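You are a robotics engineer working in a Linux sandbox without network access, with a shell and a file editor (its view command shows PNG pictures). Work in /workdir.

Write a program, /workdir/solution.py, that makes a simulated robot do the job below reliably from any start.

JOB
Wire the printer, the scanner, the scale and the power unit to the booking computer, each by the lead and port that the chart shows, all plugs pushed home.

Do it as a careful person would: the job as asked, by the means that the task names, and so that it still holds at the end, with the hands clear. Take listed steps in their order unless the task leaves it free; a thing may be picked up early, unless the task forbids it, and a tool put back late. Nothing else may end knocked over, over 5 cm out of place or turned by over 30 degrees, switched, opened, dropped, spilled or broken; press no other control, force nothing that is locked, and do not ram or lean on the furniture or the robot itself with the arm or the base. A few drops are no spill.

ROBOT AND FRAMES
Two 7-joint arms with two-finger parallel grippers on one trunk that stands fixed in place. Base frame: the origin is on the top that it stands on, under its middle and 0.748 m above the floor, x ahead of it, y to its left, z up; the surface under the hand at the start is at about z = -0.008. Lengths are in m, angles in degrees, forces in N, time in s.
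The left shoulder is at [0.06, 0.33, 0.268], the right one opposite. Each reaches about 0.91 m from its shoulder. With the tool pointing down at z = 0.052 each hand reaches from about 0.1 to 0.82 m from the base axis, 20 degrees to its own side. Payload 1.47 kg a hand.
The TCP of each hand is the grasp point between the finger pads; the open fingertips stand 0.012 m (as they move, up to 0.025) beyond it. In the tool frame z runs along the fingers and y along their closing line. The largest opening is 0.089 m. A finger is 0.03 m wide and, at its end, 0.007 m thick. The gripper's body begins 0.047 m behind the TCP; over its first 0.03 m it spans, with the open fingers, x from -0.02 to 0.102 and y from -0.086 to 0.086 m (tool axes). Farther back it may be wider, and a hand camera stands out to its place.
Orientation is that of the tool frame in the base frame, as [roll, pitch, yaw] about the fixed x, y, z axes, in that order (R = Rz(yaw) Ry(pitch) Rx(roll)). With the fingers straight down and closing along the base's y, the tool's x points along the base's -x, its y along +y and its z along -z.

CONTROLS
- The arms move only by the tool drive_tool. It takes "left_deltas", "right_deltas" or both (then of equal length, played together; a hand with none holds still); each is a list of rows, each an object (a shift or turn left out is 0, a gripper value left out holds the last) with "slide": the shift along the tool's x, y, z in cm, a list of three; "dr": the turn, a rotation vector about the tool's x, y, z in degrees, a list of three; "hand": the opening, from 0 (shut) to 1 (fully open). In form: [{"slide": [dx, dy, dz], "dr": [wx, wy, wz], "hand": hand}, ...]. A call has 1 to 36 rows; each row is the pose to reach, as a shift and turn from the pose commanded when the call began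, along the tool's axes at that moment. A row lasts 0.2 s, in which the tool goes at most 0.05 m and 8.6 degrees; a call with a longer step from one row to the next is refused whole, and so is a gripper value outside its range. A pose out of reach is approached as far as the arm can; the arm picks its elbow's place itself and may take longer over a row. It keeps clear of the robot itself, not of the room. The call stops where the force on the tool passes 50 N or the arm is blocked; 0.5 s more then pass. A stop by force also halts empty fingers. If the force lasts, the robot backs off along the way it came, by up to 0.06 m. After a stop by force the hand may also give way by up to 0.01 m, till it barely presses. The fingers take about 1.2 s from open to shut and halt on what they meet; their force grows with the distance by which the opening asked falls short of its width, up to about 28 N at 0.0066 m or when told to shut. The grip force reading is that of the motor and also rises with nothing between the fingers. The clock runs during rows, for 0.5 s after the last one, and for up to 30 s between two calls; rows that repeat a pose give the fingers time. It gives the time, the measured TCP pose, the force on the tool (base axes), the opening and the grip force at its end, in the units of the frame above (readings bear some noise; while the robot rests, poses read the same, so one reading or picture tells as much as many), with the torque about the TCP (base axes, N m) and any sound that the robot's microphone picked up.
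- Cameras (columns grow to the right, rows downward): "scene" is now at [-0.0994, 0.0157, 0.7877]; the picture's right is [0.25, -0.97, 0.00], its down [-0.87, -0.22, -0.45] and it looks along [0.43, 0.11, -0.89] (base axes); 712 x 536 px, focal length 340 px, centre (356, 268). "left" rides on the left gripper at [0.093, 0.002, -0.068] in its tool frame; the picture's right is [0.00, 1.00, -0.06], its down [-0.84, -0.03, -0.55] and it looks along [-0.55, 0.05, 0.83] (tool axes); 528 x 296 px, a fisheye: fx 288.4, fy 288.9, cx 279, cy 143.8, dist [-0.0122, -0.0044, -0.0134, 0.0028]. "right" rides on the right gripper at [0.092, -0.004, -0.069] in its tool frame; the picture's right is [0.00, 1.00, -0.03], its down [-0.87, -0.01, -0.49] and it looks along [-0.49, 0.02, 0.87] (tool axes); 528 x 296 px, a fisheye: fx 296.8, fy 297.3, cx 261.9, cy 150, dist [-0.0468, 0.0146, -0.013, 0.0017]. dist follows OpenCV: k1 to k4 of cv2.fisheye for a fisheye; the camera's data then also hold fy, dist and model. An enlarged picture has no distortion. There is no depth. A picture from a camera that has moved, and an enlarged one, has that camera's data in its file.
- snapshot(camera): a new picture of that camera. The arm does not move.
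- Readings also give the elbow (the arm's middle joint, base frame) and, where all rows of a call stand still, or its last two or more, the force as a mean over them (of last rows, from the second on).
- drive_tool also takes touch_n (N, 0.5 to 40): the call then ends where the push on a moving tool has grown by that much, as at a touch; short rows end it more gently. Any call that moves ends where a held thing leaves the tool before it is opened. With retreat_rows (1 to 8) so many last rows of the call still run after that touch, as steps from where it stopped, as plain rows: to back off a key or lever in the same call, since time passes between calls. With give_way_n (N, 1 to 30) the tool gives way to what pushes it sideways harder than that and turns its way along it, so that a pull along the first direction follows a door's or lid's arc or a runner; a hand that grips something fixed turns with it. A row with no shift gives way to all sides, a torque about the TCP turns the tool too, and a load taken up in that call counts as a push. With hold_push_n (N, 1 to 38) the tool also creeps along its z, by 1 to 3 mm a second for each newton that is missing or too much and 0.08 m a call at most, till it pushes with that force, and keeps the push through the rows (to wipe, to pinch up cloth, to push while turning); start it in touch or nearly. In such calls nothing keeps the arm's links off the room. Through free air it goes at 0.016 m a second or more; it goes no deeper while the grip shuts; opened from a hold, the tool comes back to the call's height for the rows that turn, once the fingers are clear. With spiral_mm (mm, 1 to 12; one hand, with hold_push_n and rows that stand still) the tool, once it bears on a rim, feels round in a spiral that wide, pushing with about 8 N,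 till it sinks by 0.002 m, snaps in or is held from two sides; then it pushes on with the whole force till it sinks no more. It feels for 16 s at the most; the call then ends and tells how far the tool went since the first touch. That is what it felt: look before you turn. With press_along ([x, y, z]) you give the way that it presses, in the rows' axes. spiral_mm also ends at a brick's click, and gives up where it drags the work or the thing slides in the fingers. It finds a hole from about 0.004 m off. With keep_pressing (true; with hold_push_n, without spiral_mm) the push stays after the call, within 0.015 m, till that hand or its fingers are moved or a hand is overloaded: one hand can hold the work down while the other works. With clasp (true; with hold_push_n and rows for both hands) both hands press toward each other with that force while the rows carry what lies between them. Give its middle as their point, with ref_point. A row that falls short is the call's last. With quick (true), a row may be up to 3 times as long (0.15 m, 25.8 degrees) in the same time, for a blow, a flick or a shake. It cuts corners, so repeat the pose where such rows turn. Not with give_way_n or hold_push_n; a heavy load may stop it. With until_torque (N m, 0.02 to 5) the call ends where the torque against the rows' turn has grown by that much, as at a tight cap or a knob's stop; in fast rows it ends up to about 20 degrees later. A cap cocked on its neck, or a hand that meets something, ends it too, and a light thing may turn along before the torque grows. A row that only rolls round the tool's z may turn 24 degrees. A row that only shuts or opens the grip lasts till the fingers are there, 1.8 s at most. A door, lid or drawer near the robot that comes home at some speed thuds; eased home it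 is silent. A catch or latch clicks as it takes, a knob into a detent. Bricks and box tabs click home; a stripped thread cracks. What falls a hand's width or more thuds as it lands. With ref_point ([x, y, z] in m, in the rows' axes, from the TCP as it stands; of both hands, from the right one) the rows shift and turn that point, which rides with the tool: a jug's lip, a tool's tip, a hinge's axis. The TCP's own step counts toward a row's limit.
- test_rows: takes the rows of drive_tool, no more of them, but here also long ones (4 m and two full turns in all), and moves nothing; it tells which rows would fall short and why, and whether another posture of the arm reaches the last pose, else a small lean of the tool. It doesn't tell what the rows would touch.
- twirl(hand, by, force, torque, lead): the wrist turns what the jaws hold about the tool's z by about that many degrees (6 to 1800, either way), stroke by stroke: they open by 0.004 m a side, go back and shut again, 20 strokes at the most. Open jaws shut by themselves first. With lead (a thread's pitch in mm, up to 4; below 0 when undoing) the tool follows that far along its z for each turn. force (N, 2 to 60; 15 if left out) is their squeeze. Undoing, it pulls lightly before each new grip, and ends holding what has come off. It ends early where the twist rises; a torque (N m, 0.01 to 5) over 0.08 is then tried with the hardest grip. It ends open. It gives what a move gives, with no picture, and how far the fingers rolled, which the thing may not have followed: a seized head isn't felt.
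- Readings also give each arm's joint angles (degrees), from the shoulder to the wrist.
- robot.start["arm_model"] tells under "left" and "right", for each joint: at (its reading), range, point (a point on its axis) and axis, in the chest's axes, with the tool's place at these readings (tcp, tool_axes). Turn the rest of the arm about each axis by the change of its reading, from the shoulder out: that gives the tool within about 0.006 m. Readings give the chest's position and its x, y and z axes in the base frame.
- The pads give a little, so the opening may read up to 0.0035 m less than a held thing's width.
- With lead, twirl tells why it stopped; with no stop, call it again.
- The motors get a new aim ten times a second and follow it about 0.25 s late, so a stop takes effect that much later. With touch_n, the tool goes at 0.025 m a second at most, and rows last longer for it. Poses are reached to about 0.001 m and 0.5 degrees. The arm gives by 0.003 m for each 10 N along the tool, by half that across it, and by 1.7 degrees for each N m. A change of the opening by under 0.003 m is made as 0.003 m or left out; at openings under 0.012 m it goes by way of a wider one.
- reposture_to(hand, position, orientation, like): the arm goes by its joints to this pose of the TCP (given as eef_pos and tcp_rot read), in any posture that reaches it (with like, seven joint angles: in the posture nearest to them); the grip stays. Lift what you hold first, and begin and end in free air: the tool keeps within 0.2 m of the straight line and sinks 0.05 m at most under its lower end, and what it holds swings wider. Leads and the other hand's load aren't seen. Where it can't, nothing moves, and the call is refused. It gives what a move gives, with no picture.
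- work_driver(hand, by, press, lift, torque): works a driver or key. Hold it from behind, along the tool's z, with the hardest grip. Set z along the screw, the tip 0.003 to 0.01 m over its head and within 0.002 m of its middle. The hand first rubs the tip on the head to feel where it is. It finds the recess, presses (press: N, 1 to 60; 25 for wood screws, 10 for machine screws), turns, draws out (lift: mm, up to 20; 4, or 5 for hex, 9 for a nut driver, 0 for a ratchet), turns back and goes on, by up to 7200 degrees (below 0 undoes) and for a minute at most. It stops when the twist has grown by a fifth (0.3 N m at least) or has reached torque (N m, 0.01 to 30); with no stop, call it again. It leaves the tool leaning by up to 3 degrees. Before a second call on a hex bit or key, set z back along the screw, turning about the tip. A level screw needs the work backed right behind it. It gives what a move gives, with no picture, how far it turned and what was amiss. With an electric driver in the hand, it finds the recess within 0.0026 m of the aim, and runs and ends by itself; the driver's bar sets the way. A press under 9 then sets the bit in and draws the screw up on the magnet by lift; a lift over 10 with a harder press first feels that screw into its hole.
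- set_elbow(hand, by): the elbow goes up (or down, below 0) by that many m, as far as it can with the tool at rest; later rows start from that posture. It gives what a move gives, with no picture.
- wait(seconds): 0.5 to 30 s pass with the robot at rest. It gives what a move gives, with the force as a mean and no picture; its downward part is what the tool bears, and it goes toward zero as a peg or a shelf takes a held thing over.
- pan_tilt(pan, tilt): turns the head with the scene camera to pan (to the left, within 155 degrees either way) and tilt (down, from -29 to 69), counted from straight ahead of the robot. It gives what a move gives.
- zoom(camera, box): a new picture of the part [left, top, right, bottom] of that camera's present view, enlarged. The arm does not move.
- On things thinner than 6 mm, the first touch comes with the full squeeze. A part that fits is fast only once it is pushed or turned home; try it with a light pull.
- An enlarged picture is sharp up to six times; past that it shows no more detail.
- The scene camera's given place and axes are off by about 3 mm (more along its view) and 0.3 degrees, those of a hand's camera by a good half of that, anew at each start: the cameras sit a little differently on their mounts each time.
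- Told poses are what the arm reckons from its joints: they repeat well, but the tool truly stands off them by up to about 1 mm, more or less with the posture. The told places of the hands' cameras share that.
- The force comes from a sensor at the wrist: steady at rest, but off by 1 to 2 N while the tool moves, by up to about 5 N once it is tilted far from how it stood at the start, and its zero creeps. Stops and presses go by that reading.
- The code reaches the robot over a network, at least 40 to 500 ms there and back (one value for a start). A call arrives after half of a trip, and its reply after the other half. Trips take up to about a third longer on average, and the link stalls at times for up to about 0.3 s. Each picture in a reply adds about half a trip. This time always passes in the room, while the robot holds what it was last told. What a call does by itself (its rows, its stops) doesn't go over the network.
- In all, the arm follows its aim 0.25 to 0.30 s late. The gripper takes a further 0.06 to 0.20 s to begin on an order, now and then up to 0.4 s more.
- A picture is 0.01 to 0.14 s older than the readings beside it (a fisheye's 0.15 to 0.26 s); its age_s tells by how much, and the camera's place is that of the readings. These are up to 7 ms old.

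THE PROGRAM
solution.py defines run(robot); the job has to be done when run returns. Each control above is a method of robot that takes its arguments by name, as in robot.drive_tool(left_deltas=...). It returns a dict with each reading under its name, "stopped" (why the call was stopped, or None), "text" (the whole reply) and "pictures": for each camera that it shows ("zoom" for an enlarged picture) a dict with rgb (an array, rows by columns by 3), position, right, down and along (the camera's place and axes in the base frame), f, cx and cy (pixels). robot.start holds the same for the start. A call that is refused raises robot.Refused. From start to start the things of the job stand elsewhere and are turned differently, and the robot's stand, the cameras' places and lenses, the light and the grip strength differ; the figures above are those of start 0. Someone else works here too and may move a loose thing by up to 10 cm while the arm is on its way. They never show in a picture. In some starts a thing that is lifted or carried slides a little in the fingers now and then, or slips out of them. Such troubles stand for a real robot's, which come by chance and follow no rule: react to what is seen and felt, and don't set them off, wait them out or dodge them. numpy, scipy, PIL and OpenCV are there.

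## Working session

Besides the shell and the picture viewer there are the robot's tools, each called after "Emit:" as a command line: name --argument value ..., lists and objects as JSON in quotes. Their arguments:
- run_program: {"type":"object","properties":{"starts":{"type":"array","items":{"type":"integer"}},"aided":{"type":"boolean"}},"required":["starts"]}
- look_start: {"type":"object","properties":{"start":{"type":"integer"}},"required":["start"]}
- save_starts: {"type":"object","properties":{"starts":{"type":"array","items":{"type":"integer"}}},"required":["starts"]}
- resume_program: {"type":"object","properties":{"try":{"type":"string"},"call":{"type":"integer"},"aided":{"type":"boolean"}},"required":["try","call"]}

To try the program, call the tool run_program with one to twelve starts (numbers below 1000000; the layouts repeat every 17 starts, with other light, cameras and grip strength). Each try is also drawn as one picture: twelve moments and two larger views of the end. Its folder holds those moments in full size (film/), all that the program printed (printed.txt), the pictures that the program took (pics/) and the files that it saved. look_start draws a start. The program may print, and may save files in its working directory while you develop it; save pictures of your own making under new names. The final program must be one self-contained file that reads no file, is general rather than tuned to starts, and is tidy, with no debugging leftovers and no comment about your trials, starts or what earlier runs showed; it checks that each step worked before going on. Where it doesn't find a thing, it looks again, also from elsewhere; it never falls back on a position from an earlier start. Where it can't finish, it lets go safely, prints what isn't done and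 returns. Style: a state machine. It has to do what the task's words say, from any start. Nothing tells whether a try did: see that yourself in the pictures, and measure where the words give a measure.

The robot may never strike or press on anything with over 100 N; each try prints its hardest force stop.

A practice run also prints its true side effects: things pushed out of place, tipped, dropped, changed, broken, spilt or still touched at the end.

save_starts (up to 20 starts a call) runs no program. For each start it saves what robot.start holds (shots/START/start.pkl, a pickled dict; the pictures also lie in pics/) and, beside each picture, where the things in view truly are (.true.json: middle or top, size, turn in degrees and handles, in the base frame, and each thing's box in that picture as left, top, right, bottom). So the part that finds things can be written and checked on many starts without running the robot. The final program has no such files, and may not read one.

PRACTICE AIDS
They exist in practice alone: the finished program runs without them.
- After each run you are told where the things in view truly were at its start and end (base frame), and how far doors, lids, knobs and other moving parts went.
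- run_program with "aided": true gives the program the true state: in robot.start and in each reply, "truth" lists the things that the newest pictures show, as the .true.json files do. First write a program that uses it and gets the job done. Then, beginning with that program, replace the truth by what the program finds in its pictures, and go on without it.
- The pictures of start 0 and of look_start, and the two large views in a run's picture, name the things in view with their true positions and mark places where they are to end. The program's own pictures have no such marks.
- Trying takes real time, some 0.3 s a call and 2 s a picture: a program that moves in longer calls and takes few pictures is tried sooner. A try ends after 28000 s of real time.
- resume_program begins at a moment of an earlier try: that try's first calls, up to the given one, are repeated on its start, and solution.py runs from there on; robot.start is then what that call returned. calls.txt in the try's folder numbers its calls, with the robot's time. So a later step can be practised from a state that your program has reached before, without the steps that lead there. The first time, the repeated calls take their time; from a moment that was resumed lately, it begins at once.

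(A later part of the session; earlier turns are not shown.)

```bash
cd /workdir; sed -n 1,320p src/e_job.py
```

```text
# ---------------------------------------------------------------- the job

RAIL_HEIGHT = 0.05
TRIES = 8
SLOTS = {"COMPUTER": 0.0, "SCALE": -0.22, "SCANNER": 0.1925, "PRINTER": 0.33, "POWER UNIT": -0.36}
# Where a device is gripped: the TCP's x and z in the device's frame, the hand's turns against it, and the width there.
HOLDS = {"PRINTER": (0.016, 0.118, (-90, 90), 0.063), "SCANNER": (0.031, 0.155, (180, 0), 0.072),
         "POWER UNIT": (0.0, 0.062, (180, 0), 0.080), "SCALE": (0.016, 0.085, (90, -90), 0.070)}
# For each new try at seeing the desk: the swing of the parked arms and the head's extra pan.
VIEWPOINTS = ((0, 0), (-15, -5), (20, 5), (-10, 10), (35, -10))
# Shifts to the side and upward with which a plug is offered to its port.
PROBES = 0.0014 * np.array([(0, 0), (0, 1), (0, -1), (1, 0), (-1, 0), (0, 2), (0, -2), (1, 1), (-1, -1), (1, -1), (-1, 1)])


@dataclass(eq=False)
class Device:
    """It is done when it stands against the rail, which then takes the push of the plugs."""
    name: str
    place: Place = None
    done: bool = False
    failures: int = 0

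    @property
    def shape(self):
        return DEVICES[self.name]


@dataclass(eq=False)
class Port:
    """It is done when its plug is home. side is 1 for the left one of a lead's two ports and -1 for the right one."""
    device: Device
    lead: Lead
    side: int
    label: str = None
    offset: float = 0.0
    partner: "Port" = None
    done: bool = False
    failures: int = 0

    @property
    def place(self):
        return self.device.place.moved(FRONT, self.offset, PORT_HEIGHT)


class Job:
    """A state machine: each state is a method that returns the next state, and a failed step leads to recover."""

    def __init__(self, robot):
        self.robot = robot
        self.arms = [Arm(robot, side) for side in ("left", "right")]
        self.cameras = Cameras(robot)
        self.devices = {name: Device(name) for name in SLOTS}
        self.ports = []
        self.desk = 0.0
        self.row = None
        self.view = None
        self.viewpoint = 0
        self.task = None
        self.plug = None
        self.route = []
        self.way_back = []
        self.mirages = []
        self.setbacks = 0

    def run(self):
        state = self.survey
        while state:
            STATE(self, state)
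            try:
                state = state()
            except (StepFailed, self.robot.Refused) as failure:
                print(f"{state.__name__}: {failure}")
                self.setbacks += 1
                state = self.finish if self.setbacks > 8 * TRIES else self.recover
                state = state if not ABORT(self) else self.finish

    # ------------------------------------------------------------ states: getting to know the desk

    def survey(self):
        """Finds the devices and reads the chart."""
        self.look_from_above(with_chart=True)
        spots = level_grid(np.arange(0.4, 0.7, 0.01), self.devices["COMPUTER"].place.origin[1] + np.arange(-0.4, 0.4, 0.01))
        found = self.view.find(CHART, spots, np.arange(-18, 19, 6))
        if not found:
            raise StepFailed("the chart is not in sight")
        for name, colour, label in read_chart(self.view, found[0][1]):
            side = int(np.sign(SLOTS[name]))
            outer = Port(self.devices[name], LEADS[colour], side)
            outer.partner = Port(self.devices["COMPUTER"], LEADS[colour], -side, label, partner=outer)
            self.ports += [outer, outer.partner]
        return self.feel_desk

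    def feel_desk(self):
        """Each hand touches a bare spot, which gives the desk's height, and checks its camera there."""
        spot = self.bare_spots(level_grid(np.arange(0.2, 0.33, 0.01), np.arange(-0.12, 0.13, 0.01)))[0]
        heights = []
        for arm in self.arms:
            self.begin([[(spot + 0.02 * UP, tool(0))]], arms=[arm])
            arm.move(spot + 0.055 * UP, gap=0.0, rest=2)
            self.cameras.calibrate(arm)
            heights.append(arm.touch(-0.06 * UP)[2] - FINGERTIP)
        TRACE("desk", np.round(heights, 4))
        if np.ptp(heights) > 0.0035:
            raise StepFailed("the hands disagree about the desk's height")
        self.desk = np.mean(heights)
        self.row = self.devices["COMPUTER"].place
        return self.choose

    def choose(self):
        """Looks at how things stand and takes up the next task."""
        self.look_from_above()
        if state := self.next_device():
            return state
        ports = [port for port in self.ports if port.device.done and not port.done and port.failures < TRIES]
        if not ports:
            return self.finish
        loose = {colour: self.loose_plugs(self.view, LEADS[colour]) for colour in {port.lead.colour for port in ports}}
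        options = [(port, self.plug_for(port, loose[port.lead.colour])) for port in ports]
        self.task, self.plug = min(options, key=lambda option: self.difficulty(*option, options))
        TRACE("options", [(p.lead.colour[0] + p.device.name[0], round(self.difficulty(p, q, options), 1)) for p, q in options])
        return self.approach_plug if self.plug else self.search_plug

    # ------------------------------------------------------------ states: standing the devices against the rail

    def lift_device(self):
        """Lifts a device just clear of the desk and sets it down square in front of the rail."""
        device = self.task
        x, z, turns, width = HOLDS[device.name]

        def route(degrees):
            return [(place.at(x, 0, z), tool(place.heading + degrees)) for place in self.way_to_slot(device)]

        turns = [degrees for degrees in turns if self.clearance(route(degrees)[-1], FULL_OPENING, device) > 0.0] or turns
        degrees = turns[self.begin([route(degrees) for degrees in turns], TRAVEL_HEIGHT)]
        arm = self.arm
        self.look_at_device(device)
        (grasp, axes), *carry, end = route(degrees)
        arm.move((*grasp[:2], TRAVEL_HEIGHT), axes)
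        arm.settle(grasp + 0.04 * UP, axes)
        arm.move(grasp, touch_n=8)
        arm.grip(0.0)
        if abs(arm.gap - width + 0.001) > 0.005:
            raise StepFailed(f"the {device.name} is not in the fingers")
        self.way_back = [(grasp, axes)]
        for pose in carry:
            arm.move(*pose, step=0.01, turn_step=4.0)
            self.way_back.append(pose)
        self.way_back = [end]
        self.put_down(FULL_OPENING)
        device.place = self.way_to_slot(device)[-1]
        return self.seat_device

    def seat_device(self):
        """Pushes a device back till it bears on the rail. That also tells just where its front is."""
        device = self.task
        wide = device.name == "COMPUTER"
        plugged = any(port.done for port in self.ports if port.device is device)
        offsets = (0.069, -0.069, 0.069) if wide else (-0.026 * np.sign(SLOTS[device.name]) * plugged,)
        place = device.place
        self.begin([[(place.at(-0.04, 0, 0.25), tool(place.heading))]
                    + [(place.at(FRONT - 0.04, y, 0.05), tool(place.heading, 10)) for y in offsets]], TRAVEL_HEIGHT)
        self.look_at_device(device)
        if self.far_from_slot(device):
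            raise StepFailed(f"the {device.name} is not in front of its place")
        points = [self.press_front(device.place.moved(FRONT, y, 0.027)) for y in offsets][-2:]
        heading = bearing(points[1] - points[0]) - 90 if wide else self.row.heading
        place = Place(device.place.origin, heading)
        device.place = place.moved(place.local(points[-1])[0] - FRONT)
        if wide:
            self.row = device.place
        TRACE("seated", device.name, (self.row.local(device.place.origin) * 1000).round(1), round(heading, 2))
        if abs(self.row.local(device.place.origin)[0]) > 0.005:
            raise StepFailed(f"the {device.name} does not stand against the rail")
        return self.find_ports

    def find_ports(self):
        """Finds the ports on a seated device and reads the computer's labels."""
        device, arm = self.task, self.arm
        ports = [port for port in self.ports if port.device is device]
        arm.move(device.place.at(FRONT - 0.055, 0, 0.165), tool(device.place.heading), gap=FULL_OPENING, rest=3)
        view = self.cameras.close_up(arm, device.place.at(FRONT, 0, PORT_HEIGHT), 296)
        if device.name == "COMPUTER" and not any(port.done for port in ports):
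            offsets = PORT_PITCH * np.arange(2, -3, -1)
            labels = read_words([view.flatten(device.place.at(FRONT, y, 0.053), -device.place.axes[:, 1], UP, 0.06, 0.02, 0.0004)
                                 for y in offsets], PORT_NAMES, range(15, 25))
            for port in ports:
                port.offset = offsets[labels.index(port.label)]
        free = [port for port in ports if not port.done]
        if free:
            port = min(free, key=lambda port: abs(port.offset))
            device.place = device.place.moved(y=find_port(view, port.place, port.lead, (0.015, 0.006))[1])
        device.done = True
        return self.next_device() or self.choose

    # ------------------------------------------------------------ states: fetching a plug

    def search_plug(self):
        """Looks with a hand's camera for a plug that the head cannot see, first round the arms' bases."""
        port = self.task
        expected = port.place.origin[1] + 0.1 * port.side
        for y in sorted((0.56, 0.28, 0.0, -0.28, -0.56, -0.8), key=lambda y: abs(y - expected))[:3]:
            try:
                self.begin([[(np.array([0.3, y, TRAVEL_HEIGHT]), tool(heading))] for heading in range(0, 360, 90)], TRAVEL_HEIGHT)
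            except StepFailed:
                continue
            self.plug = self.plug_for(port, self.loose_plugs(self.cameras.close_up(self.arm), port.lead))
            if self.plug:
                return self.approach_plug
        self.mirages = []
        raise StepFailed(f"a {port.lead.colour} plug is not in sight")

    def approach_plug(self):
        """Goes over the plug, looks at it closely and decides whether the fingers have room round it."""
        if not self.has_room(self.plug):
            return self.draw_plug_out
        try:
            self.begin([self.way_to_port()])
        except StepFailed:
            return self.shift_plug
        self.look_at_plug()
        if not self.has_room(self.plug):
            return self.draw_plug_out
        self.route = self.way_to_port()
        return self.fetch_plug

    def draw_plug_out(self):
        """Puts the fingertips on a plug that lies too near a device and slides it into the open."""
        self.task.failures += 0.5
        away = self.row.axes @ (-0.065, 0, 0)
        poses = [(self.plug.at(z=self.task.lead.height + FINGERTIP), tool(self.row.heading + degrees)) for degrees in (0, -20, 20)]
        self.begin([[pose, (pose[0] + away, pose[1])] for pose in poses[:1] + [p for p in poses[1:] if self.clearance(p, 0.0) > 0.015]])
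        arm = self.arm
        self.look_at_plug()
        position, axes = self.plug.at(z=self.task.lead.height + FINGERTIP), arm.aim[1]
        for _ in range(5):
            if self.clearance((position, axes), 0.0) < 0.004:
                position = position + 0.03 * away
        arm.move((*position[:2], arm.aim[0][2]), gap=0.0)
        arm.move(position + 0.012 * UP, touch_n=8)
        top = arm.touch(-0.02 * UP)
        arm.move(top - 0.0013 * UP)
        arm.drive(arm.aim[0] + away, step=0.005, touch_n=15)
        return self.choose

    def shift_plug(self):
        """Lays a plug from which no arm gets to the port on a bare spot nearer to it."""
        port = self.task
        port.failures += 0.5
        spots = self.bare_spots(port.place.world(level_grid(np.arange(-0.17, -0.09, 0.01), port.side * np.arange(-0.04, 0.07, 0.01), -PORT_HEIGHT)))
        goals = [Place(spots[0], port.place.heading + share * self.turn_to_port()) for share in (0.4, 0.7, 1.0)]
        goal = goals[self.begin([self.way_to(goal) for goal in goals])]
        self.look_at_plug()
        self.route = self.way_to(goal)
        self.pick_and_carry()
        self.way_back = self.route[-1:]
        self.put_down(port.lead.opening)
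        return self.choose

    def fetch_plug(self):
        """Brings the plug in front of its port, a little lower."""
        self.pick_and_carry()
        self.arm.move(*self.route[-1], touch_n=6)
        return self.aim_plug

    # ------------------------------------------------------------ states: plugging in

    def aim_plug(self):
        """Touches the front with the plug's tip, which tells how far it stands out, and finds the port above it."""
        port, arm = self.task, self.arm
        place = port.place
        arm.settle(*self.route[-1])
        touching = arm.touch(0.026 * place.axes[:, 0])
        stands_out = -place.local(touching)[0] - port.lead.tip - FINGER_HALF_WIDTH
        arm.settle(touching - 0.0015 * place.axes[:, 0], tool(place.heading))
        view = self.cameras.close_up(arm, place.at(-0.01, 0, -0.012), 130)
        SAVE("aim", view, arm.pose, place.origin, place.heading, port.lead.colour, touching, self.grip_height, arm.reply.get("truth"))
        TRACE("stands out", round(stands_out * 1000, 1))
        if not 0.0005 < stands_out < 0.013:
            raise StepFailed("the plug has slid in the fingers")
        shift = find_port(view, place, port.lead, (0.007, 0.005)) if view.shows(place.at(z=0.003)) else np.zeros(3)
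        self.mouth = Place(place.at(place.local(touching)[0], shift[1], self.grip_height - port.lead.height / 2), place.heading)
        return self.push_plug

    def push_plug(self):
        """Pushes the plug in. Where its tip meets the rim, it tries again a little to one side."""
        for y, z in PROBES:
            if self.press_in(self.mouth.moved(0, y, z)):
                TRACE("in at", y, z)
                return self.release_plug
        raise StepFailed("the plug does not go into its port")

    def release_plug(self):
        """Tries the plug with a light pull and lets go of it."""
        arm, lead, forward = self.arm, self.task.lead, self.mouth.axes[:, 0]
        arm.move(*arm.pose, rest=2)
        for _ in range(20):
            if (arm.force - self.free_force) @ forward > 2.0:
                break
            arm.move(arm.aim[0] - 0.0005 * forward)
        TRACE("pull", ((arm.force - self.free_force) @ self.mouth.axes).round(1), (self.mouth.local(arm.position) * 1000).round(1))
        if self.mouth.local(arm.position)[0] < lead.tip - 0.002:
            raise StepFailed("the plug does not hold in its port")
        arm.move(*arm.pose)
        self.way_back = []
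        arm.grip(lead.opening)
        arm.move(arm.aim[0] + 0.03 * UP - 0.004 * forward, step=0.01)
        self.task.done = True
        return self.choose

    # ------------------------------------------------------------ states: setbacks and the end

    def recover(self):
        """Puts down what is held, and goes on with a new look at the desk."""
        if self.task:
            self.task.failures += 1
        else:
            self.viewpoint += 1
        if self.way_back:
            self.put_down(self.arm.gap + 0.012)
```

```bash
cd /workdir; sed -n 320,610p src/e_job.py; cat dev/lg.py dev/sm.py dev/lib.py dev/build.py dev/ed.py
```

```text
            self.put_down(self.arm.gap + 0.012)
        elif self.arm.gap > 0.003:
            self.arm.grip(self.arm.gap + 0.012)
        return self.choose if self.row else self.feel_desk if self.ports else self.survey

    def finish(self):
        for arm in self.arms:
            try:
                arm.park()
            except (StepFailed, self.robot.Refused) as failure:
                print(f"The {arm.side} arm is not parked: {failure}")
        left = [f"the {port.lead.colour} lead at the {port.device.name}" for port in self.ports if not port.done]
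        print("Not done: all the wiring." if not self.ports else f"Not done: {', '.join(left)}." if left else "All plugs are home.")

    # ------------------------------------------------------------ looking

    def look_from_above(self, with_chart=False):
        """Takes a picture of the whole desk and finds the devices in it. One that has been moved is seated anew."""
        self.task = None
        for arm in sorted(self.arms, key=lambda arm: arm is not self.arm):
            self.park(arm)
        if self.viewpoint:
            pan, tilt = self.robot.start["head pan, tilt"]
            self.robot.pan_tilt(pan=pan + VIEWPOINTS[self.viewpoint % len(VIEWPOINTS)][1], tilt=tilt)
        self.view = self.cameras.overview(with_chart)
        anywhere = level_grid(np.arange(0.24, 0.7, 0.01), self.cameras.middle + np.arange(-0.75, 0.7, 0.01), self.desk)
        for device in self.devices.values():
            place = device.place and self.view.best(device.shape, np.array([[*device.place.origin[:2], self.desk]]), [device.place.heading], 0.2)
            place = place or self.view.best(device.shape, anywhere, np.arange(-84, 85, 12), 0.15)
            if not place:
                raise StepFailed(f"the {device.name} is not in sight")
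            if not device.done or np.linalg.norm(place.origin - device.place.origin) > 0.028 or abs(place.heading - device.place.heading) > 6:
                TRACE("moved", device.name, device.place, place) if device.done else None
                device.place, device.done = place, False

    def look_at_device(self, device):
        steps = np.arange(-0.1, 0.101, 0.01)
        view = self.cameras.close_up(self.arm)
        place = view.best(device.shape, device.place.world(level_grid(steps, steps)), device.place.heading + np.arange(-24, 25, 12), 0.08)
        SAVE("device", view, device.name, device.place.origin, device.place.heading)
        if not place:
            raise StepFailed(f"the {device.name} is no longer there")
        place, _ = view.edge_fit(device.shape, place, 0.001, 0.001)
        TRACE("look", device.name, (device.place.local(place.origin)[:2] * 1000).round(1), round(place.heading - device.place.heading, 1))
        device.place = place

    def look_at_plug(self):
        """Lowers the hand over the plug and finds it anew."""
        arm, lead = self.arm, self.task.lead
        arm.move(self.plug.at(z=0.15), gap=FULL_OPENING / 2, rest=2)
        self.close_view = view = self.cameras.close_up(arm, self.plug.origin)
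        found = [place for score, place in self.loose_plugs(view, lead) if score > 0.25]
        SAVE("plug", view, lead.colour, self.plug.origin, self.plug.heading)
        if not found:
            self.mirages.append(self.plug.origin)
            raise StepFailed(f"no {lead.colour} plug lies there")
        place, _ = view.edge_fit(lead.shape(), found[0], 0.0021, 0.0007)
        turned, self.plug, old = abs(wrap(place.heading - self.plug.heading)), place, self.plug
        TRACE("plug", (old.local(place.origin)[:2] * 1000).round(1), round(turned, 1), TRUTH(self))
        if turned > 20:
            raise StepFailed(f"the {lead.colour} plug lies otherwise than it seemed")

    def loose_plugs(self, view, lead):
        """(score, place) for the lead's plugs that lie on the desk, the likeliest first."""
        spots = level_grid(np.arange(-0.05, 0.55, 0.003), self.cameras.middle + np.arange(-0.75, 0.7, 0.003), self.desk)
        spots = spots[view.shows(spots + lead.height * UP)]
        column, row = view.project(spots + lead.height * UP)
        spots = spots[cv2.erode(view.likeness(lead.colour), view.square(0.005))[row.astype(int), column.astype(int)] > 0.3]
        for device in self.devices.values():
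            spots = spots[device.shape.in_sight(None, device.place.local(spots + lead.height * UP), device.place.local(view.eye))]
        taken = [port.place.at(-0.005, 0, -PORT_HEIGHT) for port in self.ports if port.done and port.lead is lead]
        for point in taken + self.mirages:
            spots = spots[np.linalg.norm(spots - point, axis=1) > 0.03]
        return view.find(lead.shape(), spots, np.arange(-180, 180, 15), 5)

    def plug_for(self, port, found):
        """Of the plugs found, the one for this port: a lead's left end goes to the left one of its ports."""
        sure = [place for score, place in found if score > 0.3]
        if port.partner.done:
            return next((place for score, place in found if score > 0.12), None)
        if len(sure) > 1:
            return max(sure[:2], key=lambda place: port.side * self.row.local(place.at(0.1))[1])
        return next((place for score, place in found if score > 0.12 and port.side * wrap(place.heading - self.row.heading) > 0), None)

    def bare_spots(self, spots):
        """The spots, those with the most bare desk round them first."""
        room = cv2.distanceTransform(np.uint8(self.view.likeness("desk") > 0.5), cv2.DIST_L2, 3)
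        return spots[np.argsort(-self.view.sample(room, spots[None])[0])]

    def clutter(self, view, plug, lead):
        """How much of the desk where the fingers come down beside the plug is taken by other leads."""
        beside = np.arange(lead.width / 2 + 0.003, lead.opening / 2 + 0.009, 0.001)
        points = plug.world(level_grid(np.arange(-0.024, 0.012, 0.002), np.r_[beside, -beside], 0.004))[None]
        leads = np.max([view.sample(view.likeness(colour), points) for colour in LEADS], axis=0)
        return float(np.mean(np.minimum(leads, 1 - view.sample(view.likeness("desk"), points))))

    # ------------------------------------------------------------ planning

    def difficulty(self, port, plug, options):
        """The outer ends go first, which draws the leads apart; a lead should not be laid across one that has to leave."""
        cost = 1.5 * port.failures + 3.0 * (port.label is not None)
        if plug is None:
            return cost + 2.5
        outward = port.partner.side if port.label else port.side
        across = [outward * port.place.local(place.origin)[1] for other, place in options if place and other.label and other.side == outward]
        return cost + 10 * max(across + [0.0]) + 4 * self.clutter(self.view, plug, port.lead)

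    def next_device(self):
        """Takes up a device that does not stand against the rail yet, if there is one, and gives the state for it."""
        for device in self.devices.values():
            if not device.done and device.failures < TRIES:
                self.task = device
                return self.lift_device if self.far_from_slot(device) else self.seat_device
        return None

    def far_from_slot(self, device):
        if device.name == "COMPUTER":
            return False
        x, y, _ = self.row.local(device.place.origin)
        slide, aside, turned = (0.1, 0.025, 20) if device.name == "SCALE" else (0.03, 0.015, 9)
        return not -slide < x < 0.03 or abs(y - self.slot(device)) > aside or abs(device.place.heading - self.row.heading) > turned

    def slot(self, device):
        if device.name == "POWER UNIT":
            return min(SLOTS[device.name], self.row.local(self.devices["SCALE"].place.origin)[1] - 0.135)
        return SLOTS[device.name]

    def way_to_slot(self, device):
        """Places for a device: up, clear of the rail for turning, square, along the rail, up to it and down."""
        (x, y, _), turned = self.row.local(device.place.origin), device.place.heading - self.row.heading
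        behind = x > DEPTH / 2
        lift = 0.018 + RAIL_HEIGHT * behind
        swing = np.hypot(*device.shape.blocks[0].half[:2]) - DEPTH / 2 + 0.005
        free = x if behind else min(x, -swing * min(abs(turned) / 25, 1), -0.005)
        slot = self.slot(device)
        steps = [(x, y, 0, turned), (x, y, lift, turned), (free, y, lift, turned), (free, y, lift, 0),
                 (free, slot, lift, 0), (-0.005 - 0.005 * behind, slot, lift, 0), (-0.005, slot, 0, 0)]
        return [self.row.moved(*step) for step in steps]

    def turn_to_port(self):
        """The plug's heading against the port's, counted the way round that puts no loop into the lead."""
        side = 90 * self.task.side
        return side + wrap(self.plug.heading - self.task.place.heading - side)

    def way_to(self, goal):
        """Poses for the hand that take the plug to a place, over the other leads and clear of the devices."""
        port = self.task.place
        start, end = port.local(self.plug.origin), port.local(goal.origin)
        first, last = self.turn_to_port(), goal.heading - port.heading
        high = 0.016
        ends = [np.array([min(x, -0.1), y, high, heading]) for (x, y, _), heading in ((start, first), (end, last))]
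        steps = [(*start, first), (*start[:2], high, first), *np.linspace(*ends, 2 + int(abs(first - last) / 90)), (*end[:2], high, last), (*end, last)]
        return [hold_on_plug(port.moved(*step)) for step in steps]

    def way_to_port(self):
        lead = self.task.lead
        return self.way_to(self.task.place.moved(-BODY / 2 - lead.tip - 0.014, 0, -0.010 - lead.height / 2))

    def clearance(self, pose, gap, but=None):
        """The least distance between the hand and the devices."""
        points = pose[0] + hand_outline(gap) @ pose[1].T
        return min(block.distance(device.place.local(points)).min() for device in self.devices.values() if device is not but
                   for block in device.shape.blocks)

    def has_room(self, plug):
        return self.clearance(hold_on_plug(plug), self.task.lead.opening) > 0.004

    def begin(self, routes, height=LOOKING_HEIGHT, arms=None):
        """Brings the arm that follows one of the routes most easily over its start. Tells which route it is."""
        routes = [[(np.array([*route[0][0][:2], height]), route[0][1])] + route for route in routes]
        options = {}
        for (index, route), arm in itertools.product(enumerate(routes), arms or self.arms):
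            route = [arm.over(*route[0])] + route
            for angles in arm.linkage.postures(*route[0]):
                kind = (index, arm.side, angles[5] > 0, angles[6] > 0)
                strain = arm.linkage.route_strain(angles, route)
                if strain < options.get(kind, (np.inf,))[0]:
                    options[kind] = (strain, index, arm, angles)
        for strain, index, arm, angles in sorted(options.values(), key=lambda option: option[0])[:6]:
            if arm is not self.arm:
                self.park(self.arm)
            self.arm = arm
            TRACE("begin", arm.side, index, round(strain, 2), angles.round())
            if arm.take_posture(angles) and arm.can_follow(routes[index]):
                arm.move(*routes[index][0], gap=FULL_OPENING * (1 if height > LOOKING_HEIGHT else 0.5), rest=2)
                return index
        raise StepFailed("neither arm gets there")

    # ------------------------------------------------------------ handling

    def park(self, arm):
        """Where the work lies far to an arm's own side, that arm swings out to keep the chart in sight."""
        aside = np.clip(100 * self.cameras.middle * np.sign(arm.linkage.shoulder[1]) - 10, 0, 30)
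        arm.park(VIEWPOINTS[self.viewpoint % len(VIEWPOINTS)][0] - aside)

    def press_front(self, front):
        """Pushes on a device's front with the fingertips till it gives no more. Gives the point where they are then."""
        arm, forward = self.arm, front.axes[:, 0]
        axes, corner = tool(front.heading, 10), np.array([-FINGER_HALF_WIDTH, 0.0, FINGERTIP])
        start = front.at(-0.018) - axes @ corner
        arm.move((*start[:2], min(arm.aim[0][2], 0.2)), axes, gap=0.0)
        arm.move(start + 0.03 * UP)
        arm.move(start, touch_n=8, rest=2)
        free = arm.force
        if arm.drive(start + 0.06 * forward, touch_n=5):
            raise StepFailed("the device's front is not there")
        log = []
        for _ in range(60):
            point = arm.position + arm.pose[1] @ corner
            in_line = self.devices["COMPUTER"].done and self.row.local(point)[0] > FRONT - 0.001
            log.append(f"{front.local(point)[0] * 1000:.1f}:{(free - arm.force) @ forward:.0f}")
            if (free - arm.force) @ forward > (23 if in_line else 32):
                TRACE("press", " ".join(log))
                arm.move(arm.position - 0.018 * forward, axes)
                arm.move(arm.aim[0] + 0.06 * UP)
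                return point
            arm.drive(arm.aim[0] + 0.003 * forward, step=0.0015)
        raise StepFailed("the device does not come to bear on the rail")

    def pick_and_carry(self):
        """Takes the plug along the route, but for its last leg. Other leads beside it pass under the fingertips."""
        arm, lead = self.arm, self.task.lead
        clutter = self.clutter(self.close_view, self.plug, lead)
        higher = 0.0035 * (clutter > 0.03)
        self.route = [(position + higher * UP, axes) for position, axes in self.route]
        grasp, axes = self.route[0]
        arm.move((*grasp[:2], arm.aim[0][2]), axes, gap=lead.opening)
        arm.move(grasp + 0.06 * UP)
        arm.move(grasp + 0.02 * UP, touch_n=8)
        arm.settle(grasp + 0.02 * UP, axes)
        arm.drive(arm.aim[0] - 0.02 * UP, step=0.003, touch_n=4)
        self.grip_height = arm.position[2] - self.desk
        TRACE("clutter", round(clutter, 2), "tips", round((self.grip_height - FINGERTIP) * 1000, 1), arm.force)
        if self.grip_height - FINGERTIP > lead.height - 0.0045:
            raise StepFailed("the fingers do not get down beside the plug")
        arm.grip(0.0)
        self.check_grip()
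        self.way_back = self.route[:1]
        SAVE("held", self.cameras.close_up(arm, self.plug.at(0.012, 0, 0.006), 130), arm.pose, lead.colour, self.grip_height)
        for pose in self.route[1:-1]:
            arm.move(*pose, step=0.012, turn_step=6.0)
            self.way_back.append(pose)
        self.check_grip()

    def check_grip(self):
        TRACE("gap", self.arm.gap, self.arm.force)
        if not -0.0037 < self.arm.gap - self.task.lead.width < 0.001:
            raise StepFailed("the plug is not squarely in the fingers")

    def press_in(self, mouth):
        """Pushes the plug from where its tip is at the front, giving way to the sides. Tells whether it went home."""
        arm, axes, depth = self.arm, tool(mouth.heading), self.task.lead.tip
        arm.settle(mouth.at(-0.002), axes, step=0.005)
        self.free_force = arm.force
        log = []
        for _ in range(45):
            force, advance = (arm.force - self.free_force) @ mouth.axes, mouth.local(arm.position)[0]
            log.append(f"{advance * 1000:.1f}:{-force[0]:.0f}"); PUSHLOG(self, mouth, force)
            if "snap" in arm.reply["text"] or "click" in arm.reply["text"] or -force[0] > 40:
                TRACE("push", " ".join(log), (mouth.local(arm.position) * 1000).round(1))
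                if advance > depth - 0.002:
                    return True
                break
            if -force[0] > 10 and advance < 0.002:
                TRACE("blocked", " ".join(log))
                break
            straighten = rotation_matrix(0.7 * rotation_vector(axes @ arm.pose[1].T))
            arm.move(arm.aim[0] + mouth.axes @ (0.0015, 0.0003 * force[1], 0.0002 * force[2]), straighten @ arm.aim[1], rest=2)
        arm.move(mouth.at(-0.002, *mouth.local(arm.position)[1:]), axes, step=0.003)
        return False

    def put_down(self, opening):
        """Takes what is held along the way back, lets go of it on the desk and lifts the hand off."""
        arm = self.arm
        (position, axes), *between = self.way_back
        self.way_back = []
        if between and isinstance(self.task, Port):
            arm.drive(arm.aim[0] + 0.018 * arm.aim[1][:, 0], step=0.005)
        for pose in reversed(between):
            if arm.gap < 0.003:
                return
            arm.drive(*pose, step=0.012, turn_step=6.0)
        arm.drive(position - 0.001 * UP, axes, step=0.003)
        arm.grip(opening)
        arm.move(arm.aim[0] + 0.04 * UP, step=0.01)


def run(robot):
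    Job(robot).run()
# lg.py rundir [from to] : compact log
import sys,re,glob
d=glob.glob(f'/workdir/runs/{sys.argv[1]}_start{sys.argv[2]}')[0]; a,b=(int(sys.argv[3]),int(sys.argv[4])) if len(sys.argv)>3 else (0,1e9)
out=''; on=False; last=''
for l in open(d+'/log.txt'):
    l=l.rstrip()
    if l[0].isdigit():
        w=l.split(); on=a<=int(w[0])<=b; t=' '.join(w[3:])
        if on:
            if w[2]=='choose': last=''
            elif w[2]!='recover' and t!=last: out+=f'\n{w[0]} {w[1]} {t}: '; last=t
            if w[2] in('draw_plug_out','shift_plug','search_plug','lift_device'): out+=w[2].split('_')[0].upper()+' '
    elif on and not re.match(r'\s+(options|words|in at 0.0 0.0|pull)',l):
        l=re.sub(r'\s+',' ',l).replace('[ ','[').replace(' ]',']').replace("('truth', array(","T").strip()
        if l.startswith('push') and len(l)>70: w=l.split(); l=' '.join(w[:1]+w[3:-5:3]+w[-5:])
        if l.startswith('blocked'): l='blk '+l.split()[-1]
        if l.startswith('press'): w=l.split(); l=' '.join(w[:2]+w[-2:])
        if l.startswith('begin'): w=l.split(); l=f"{w[1][0].upper()}{w[3]}{'f' if float(w[-2])<0 else ''}"
        if 'fall short' in l: l='short:'+l.split('short:')[1][:60]
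        out+=l[:110]+' | '
print(out)
import sys,pickle,cv2,numpy as np,os
out,cols,w=sys.argv[1],int(sys.argv[2]),int(sys.argv[3]); ims=[]
for f in sys.argv[4:]:
    im=np.uint8(pickle.load(open(f,'rb'))[0]['rgb'])[...,::-1] if f.endswith('pkl') else cv2.imread(f)
    im=cv2.resize(im,(w,im.shape[0]*w//im.shape[1]),interpolation=cv2.INTER_AREA).copy(); cv2.putText(im,f.split('start')[-1][:-4].replace('/pics','').replace('/film',''),(3,15),0,.5,(0,255,255),1); ims.append(im)
rows=[]
for i in range(0,len(ims),cols):
    r=ims[i:i+cols]; h=max(m.shape[0] for m in r); r=[np.pad(m,((0,h-m.shape[0]),(0,0),(0,0))) for m in r]; r+=[r[0]*0]*(cols-len(r)); rows.append(np.hstack(r))
cv2.imwrite(out,np.vstack(rows))
import glob,pickle,time,sys,json
exec(open('/workdir/src/a_head.py').read()+open('/workdir/src/b_vision.py').read())
L=pickle.load(open('/workdir/dev/layouts.pkl','rb'))
NAMES={'COMPUTER':'booking computer','PRINTER':'waybill printer','SCANNER':'desk scanner','SCALE':'desk scale','POWER UNIT':'power unit'}
def pv(f):
    r=pickle.load(open(f,'rb')); return View(list(r['pictures'].values())[0]),r
def lv(f):
    p=json.load(open(f[:-4]+'.json')); p['rgb']=cv2.imread(f)[...,::-1].copy(); return View(p)
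def draw(im,v,shape,place,k=1,col=(0,255,255)):
    for pts,_,_ in shape.edges(place.local(v.eye)):
        if len(pts):
            for u,w in zip(*v.project(place.world(pts))): cv2.circle(im,(int(u*k),int(w*k)),1,col,-1)
def bgr(v,k=1): return cv2.resize(v.rgb.astype(np.uint8)[...,::-1],None,fx=k,fy=k,interpolation=cv2.INTER_CUBIC)
def grid(ims,cols,out):
    h=max(m.shape[0] for m in ims); w=max(m.shape[1] for m in ims)
    ims=[np.pad(m,((0,h-m.shape[0]),(0,w-m.shape[1]),(0,0))) for m in ims]; ims+=[ims[0]*0]*(-len(ims)%cols)
    cv2.imwrite(out,np.vstack([np.hstack(ims[i:i+cols]) for i in range(0,len(ims),cols)]))
def scene(i):
    d=glob.glob(f'/workdir/runs/01[23]_start{i}')[0]; rs=[pickle.load(open(f'{d}/{n}.pkl','rb')) for n in('view','chart','z0','z2','z1')]
    v=View(mosaic(rs[0]['pictures']['scene'],[r['pictures']['zoom'] for r in rs[1:]],3)); r=rs[0]
    z0=[t for t in r['truth'] if 'plug' in t['name']][0]['foot_top_z'][0]
    a=v.eye-v.axes[:,2]*v.eye[2]/v.axes[2,2]
    v.desk_colour=usual_colour(v.flatten(np.array([.32,a[1],z0]),np.array([0,-1,0]),np.array([1,0,0]),.8,.14,.005))
    px=v.rgb[::4,::4].reshape(-1,3); px=px[(px.mean(1)>1.15*v.desk_colour.mean())&(px.max(1)<250)&(px.min(1)>.7*px.max(1))]
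    w=np.median(px/px[:,1:2],axis=0); v.balance=np.array([.985,1,.965])/w
    return v,a,z0,r['truth']
def TRACE(*a): print(*a,end=' ')
def sv(f):
    p,d,b,e,t=pickle.load(open(f,'rb')); v=View(p); v.desk_colour,v.balance=d,b; return v,e,t
import sys,re
parts=[open(f'/workdir/src/{n}.py').read() for n in('a_head','b_vision','c_arm','d_cameras','e_job')]
parts=[p.strip('\n')+'\n\n\n' for p in parts]
if 'final' in sys.argv:
    s=''.join(parts).rstrip('\n')+'\n'
    s='\n'.join(l for l in s.split('\n') if not re.search(r'\b(TRACE|DEBUG|SAVE|STATE|ABORT)\(|^\s+log( = |\.append)',l))
else:
    s=''.join(parts[:1]+[open('/workdir/src/dbg.py').read()]+parts[1:]).replace('Job(robot).run()','Job(Spy(robot)).run()')
compile(s,'s','exec'); open('/workdir/solution.py','w').write(s); print(len(s.split('\n')),'lines')
class F:
    def __init__(s,n): s.p=f'/workdir/src/{n}.py'; s.s=open(s.p).read()
    def __enter__(s): return s
    def __exit__(s,*a):
        if a[0] is None: open(s.p,'w').write(s.s)
    def r(s,a,b):
        assert s.s.count(a)>=1,('missing',a); s.s=s.s.replace(a,b)
    def between(s,a,b,new):
        i=s.s.index(a); j=s.s.index(b,i+len(a)) if b else len(s.s); s.s=s.s[:i]+new+s.s[j:]
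```

```bash
cd /workdir; python dev/lg.py 016 24; ls runs/016_start24 | head -80 | tr '\n' ' '; ls runs | tail -12
```

```text
L0.0 | calibrate left 0.81 [-0. -0.9 -0.1] | R0.02 | calibrate right 0.8 [-0. 3. 2.5] | desk [-0.0013 -0.0016] | 
29 t49 COMPUTER: R1.38 | look COMPUTER [-1.7 5.4] -0.1 | press 0.7:-0 3.2:32 3.2:40 | press 2.0:0 5.8:25 5.8:32 | press 4.2:1 4.3:28 4.1:35 | seated COMPUTER [0. 0. 0.] 0.0 | port 1.0 [0. -0.4 -0.4] | 
71 t113 SCALE: R0.27 | look SCALE [-2.1 5.9] 0.9 | press 0.2:1 0.8:17 0.8:24 | seated SCALE [-0.1 -221.9 0.] 0.0 | port 1.0 [0. -0.2 -0.8] | 
89 t137 SCANNER: L0.05 | look SCANNER [-3.1 3.1] 1.1 | press 2.7:-0 9.1:20 9.1:25 | seated SCANNER [0.5 183.9 0.] 0.0 | port 0.8 [0. 0.2 -1.4] | 
112 t172 PRINTER: R0.0 | look PRINTER [-4.2 4.1] 0.2 | press 1.1:1 3.0:27 3.0:35 | seated PRINTER [-3.2 331.8 0.] 0.0 | port 0.99 [0. -2.2 0.2] | 
133 t202 POWER UNIT: LIFT R0.15 | look POWER UNIT [-1.6 4.8] 0.5 | R0.0 | look POWER UNIT [0.2 1.3] -0.3 | press 0.7:0 3.9:21 3.9:27 | seated POWER UNIT [-0.9 -358.7 0.] 0.0 | port 0.96 [0. 0. -1.] | 
181 t270 YELLOW>SCALE: R1.9f | plug [-4.8 2.] 0.3 T[3.2, -1.4, 7.5]), 0.5, 90) | clutter 0.0 tips 1.6 [0.1 0.2 0.2] | gap 0.0168 [0. 0. 0.2] | gap 0.0172 [-0.1 0.1 -0.2] | stands out 6.0 | port 0.97 [0. -0. -0.8] | push 0.7:1 3.3:5 6.5:7 7.7:12 9.0:18 9.1:22 13.2:17 [13.2 -0.9 0.1] | 
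251 t370 WHITE>PRINTER: L0.09 | plug [2.2 1.1] 0.1 T[0. , 0.9, 6.5]), 0.3, 90) | clutter 0.0 tips 0.8 [-0.1 0.3 0.5] | gap 0.018 [0.1 0.2 0.7] | gap 0.018 [0.1 0.2 -0.4] | stands out 3.7 | port 0.99 [0. -1.2 0.4] | push 0.7:2 1.7:7 2.5:11 6.9:12 7.2:18 8.2:22 8.2:25 12.3:20 [12.3 4.2 0.] | 
313 t460 BLACK>POWER UNIT: DRAW R0.01 | !!! draw_plug_out: no BLACK plug lies there | 
326 t483 ORANGE>SCANNER: L0.08 | plug [1.6 2.4] 0.3 T[0. , 0.6, 6.5]), 0.8, 90) | clutter 0.0 tips 1.6 [-0.1 0.6 0.1] | gap 0.018 [-0.1 0.6 0.3] | gap 0.018 [0.5 0.4 0.2] | stands out 5.4 | port 1.0 [0. -0.6 -0.4] | push 0.6:2 2.1:6 3.5:9 4.5:13 7.9:11 [7.9 0.7 -0.2] | 
381 t565 BLACK>POWER UNIT: DRAW L0.2 | plug [-61.3 0.7] 176.4 T[-0.3, -0.8, 7.5]), 1.4, 90) | !!! draw_plug_out: the BLACK plug lies otherwise than it seemed | 
394 t588 BLACK>COMPUTER: DRAW L0.0 | plug [3.4 2.8] 1.3 T[0.4, -0.9, 7.5]), 2.4, 90) | 
411 t622 YELLOW>COMPUTER: R2.22f | plug [1.7 4.1] 0.3 T[1.8, -1.3, 7.5]), 0.5, 90) | clutter 0.01 tips 2.1 [-0.2 0.3 0.5] | gap 0.0168 [-0.4 0.1 0.4] | gap 0.0172 [-0.4 0.3 0.1] | stands out 5.3 | port 0.98 [0. 0.6 -0.4] | push 0.7:1 3.6:5 6.6:8 8.7:13 8.9:16 12.7:12 [12.7 -0.8 -0.2] | 
475 t715 BLACK>COMPUTER: R1.88f | plug [3.5 2.8] 0.7 T[1.1, -1.6, 7.5]), 0.6, 90) | clutter 0.0 tips 0.9 [-0.2 -0.2 0.1] | gap 0.0132 [-0.1 -0.2 0.3] | gap 0.0132 [-0.3 0.2 -0.3] | stands out 5.9 | port 1.0 [0. 0.4 -0.2] | push 0.4:1 3.0:5 5.0:10 5.6:12 8.6:8 [8.6 -0. -0.1] | 
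538 t812 ORANGE>COMPUTER: R1.4 | plug [-3.4 4.8] 2.4 T[0.4, -0.8, 6.5]), 0.9, 87) | clutter 0.16 tips 4.7 [-0.1 -0.4 1.5] | gap 0.018 [0.2 -1.1 1.8] | gap 0.018 [-0.2 0. -0.4] | stands out 6.8 | port 1.0 [0. 0.2 -0.4] | push 1.0:1 2.4:6 4.5:10 5.2:12 8.0:8 [8. -0.4 0.5] | 
592 t889 BLACK>POWER UNIT: DRAW R1.52 | plug [40.2 -87.5] 12.8 T[2.8, 95. , 7.5]), 92.5, 90) | 
609 t923 WHITE>COMPUTER: R3.85f | !!! approach_plug: no WHITE plug lies there | 
630 t958 BLACK>POWER UNIT: DRAW R1.55 | plug [45.2 -90.2] 163.8 T[-5.3, -98.4, 7.5]), -75.8, 90) | !!! draw_plug_out: the BLACK plug lies otherwise than it seemed | 
643 t980 WHITE>COMPUTER: SEARCH R0.01 | R1.84f | !!! approach_plug: no WHITE plug lies there | 
670 t1019 BLACK>POWER UNIT: SHIFT R0.75 | plug [53. -113.9] 20.1 T[-58.8, -3.3, 7.5]), -61.4, 90) | !!! shift_plug: the BLACK plug lies otherwise than it seemed | 
683 t1036 WHITE>COMPUTER: SEARCH R0.01 | R0.0 | DRAW R0.01 | !!! draw_plug_out: no WHITE plug lies there | 
704 t1068 BLACK>POWER UNIT: DRAW R1.54 | plug [44.6 -90.6] 163.1 T[-7. , -98.6, 7.5]), -76.4, 90) | !!! draw_plug_out: the BLACK plug lies otherwise than it seemed | 
717 t1090 WHITE>COMPUTER: SEARCH R0.01 | R0.0 | R1.96f | !!! approach_plug: no WHITE plug lies there | 
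746 t1131 WHITE>COMPUTER: SEARCH R0.01 | R0.0 | R0.03 | R1.99f | plug [3.1 -0.7] 1.8 T[-0.1, 0.1, 6.5]), 0.5, 90) | clutter 0.0 tips 1.1 [0. -0.5 -0.1] | gap 0.018 [0. -0.4 0.4] | gap 0.018 [-0.4 0. 0.] | stands out 4.9 | port 0.99 [0. 0.2 -0.2] | push 0.1:1 2.0:5 4.2:11 6.1:9 8.4:9 [8.4 -0.2 -0.1] | !!! Not done: the BLACK lead at the POWER UNIT. | 
0012_calib.pkl 0021_calib.pkl 0033_device.pkl 0077_device.pkl 0096_device.pkl 0119_device.pkl 0139_device.pkl 0159_device.pkl 0190_plug.pkl 0199_held.pkl 0212_aim.pkl 0256_plug.pkl 0265_held.pkl 0278_aim.pkl 0318_plug.pkl 0331_plug.pkl 0340_held.pkl 0353_aim.pkl 0386_plug.pkl 0399_plug.pkl 0420_plug.pkl 0429_held.pkl 0442_aim.pkl 0484_plug.pkl 0493_held.pkl 0507_aim.pkl 0543_plug.pkl 0552_held.pkl 0565_aim.pkl 0597_plug.pkl 0618_plug.pkl 0635_plug.pkl 0656_plug.pkl 0675_plug.pkl 0696_plug.pkl 0709_plug.pkl 0734_plug.pkl 0767_plug.pkl 0776_held.pkl 0790_aim.pkl calls.txt film film.png log.txt pics printed.txt push.txt solution.py 013_start28
013_start29
013_start30
013_start31
013_start32
013_start33
014_start22
015_start22
016_start17
016_start23
016_start24
016_start31
```

```bash
cd /workdir; d=runs/016_start24; python dev/sm.py tmp/a.png 4 400 $d/0318_plug.pkl $d/0386_plug.pkl $d/0399_plug.pkl $d/0597_plug.pkl $d/0618_plug.pkl $d/0635_plug.pkl $d/0656_plug.pkl $d/0675_plug.pkl $d/0696_plug.pkl $d/0734_plug.pkl $d/0767_plug.pkl; ls $d/pics | wc -l; ls $d/pics | head -60 | tr '\n' ' '; ls $d/film
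```

```text
282
000_left.json 000_left.png 000_right.json 000_right.png 000_scene.json 000_scene.png 004_scene.json 004_scene.png 005_zoom.json 005_zoom.png 006_zoom.json 006_zoom.png 007_zoom.json 007_zoom.png 008_zoom.json 008_zoom.png 014_zoom.json 014_zoom.png 026_zoom.json 026_zoom.png 033_scene.json 033_scene.png 034_zoom.json 034_zoom.png 035_zoom.json 035_zoom.png 036_zoom.json 036_zoom.png 041_right.json 041_right.png 089_zoom.json 089_zoom.png 096_right.json 096_right.png 110_zoom.json 110_zoom.png 118_left.json 118_left.png 137_zoom.json 137_zoom.png 145_right.json 145_right.png 161_zoom.json 161_zoom.png 168_right.json 168_right.png 190_right.json 190_right.png 207_zoom.json 207_zoom.png 211_scene.json 211_scene.png 212_zoom.json 212_zoom.png 213_zoom.json 213_zoom.png 214_zoom.json 214_zoom.png 224_zoom.json 224_zoom.png 00_0s.png
01_49s.png
02_113s.png
03_178s.png
04_270s.png
05_483s.png
06_565s.png
07_715s.png
08_856s.png
09_980s.png
10_1192s.png
11_1240s.png
```

View /workdir/tmp/a.png

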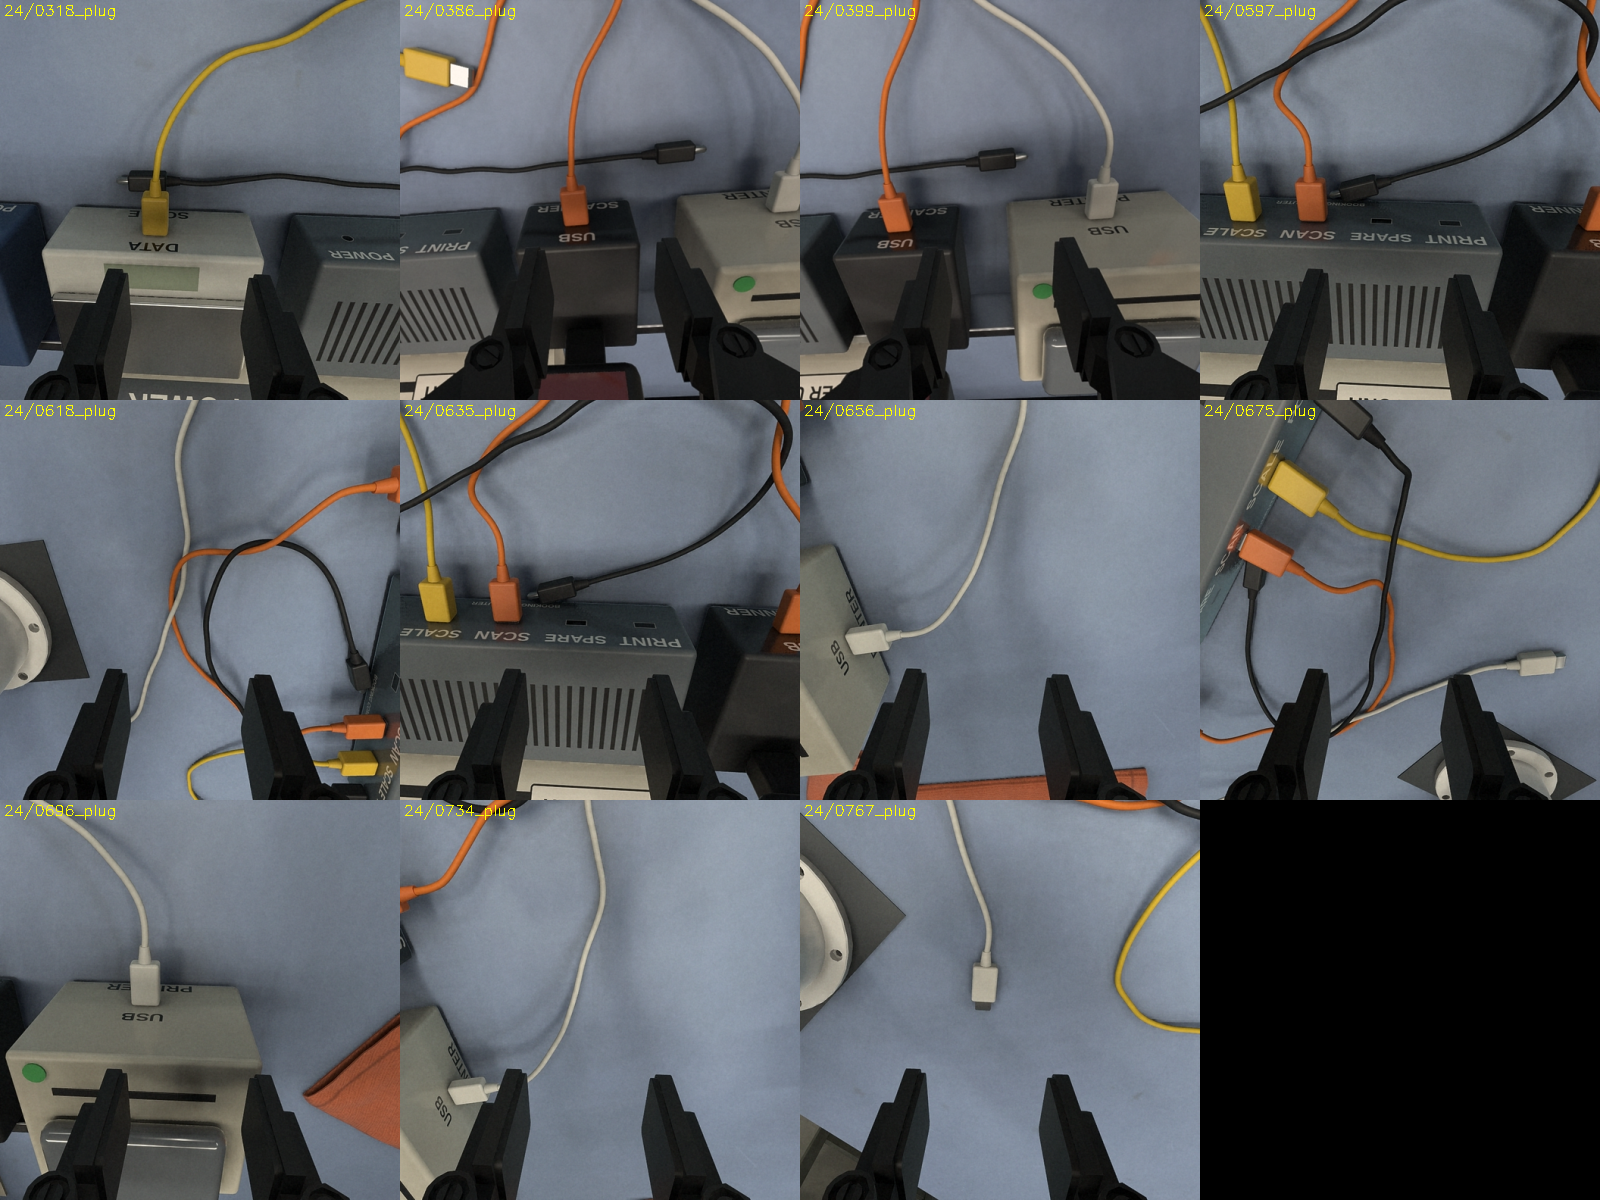

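```bash
cd /workdir; d=runs/016_start24; ls $d/pics/*scene.png | tr '\n' ' ' | sed 's/runs.016_start24.pics.//g'; head -5 $d/calls.txt
```

```text
000_scene.png 004_scene.png 033_scene.png 211_scene.png 286_scene.png 352_scene.png 365_scene.png 423_scene.png 436_scene.png 454_scene.png 520_scene.png 585_scene.png 640_scene.png 657_scene.png 678_scene.png 691_scene.png 718_scene.png 731_scene.png 752_scene.png 765_scene.png 794_scene.png 868_scene.png 1 3.5 s reposture_to
2 6.1 s reposture_to
3 6.2 s snapshot
4 6.4 s zoom
5 6.5 s zoom
```

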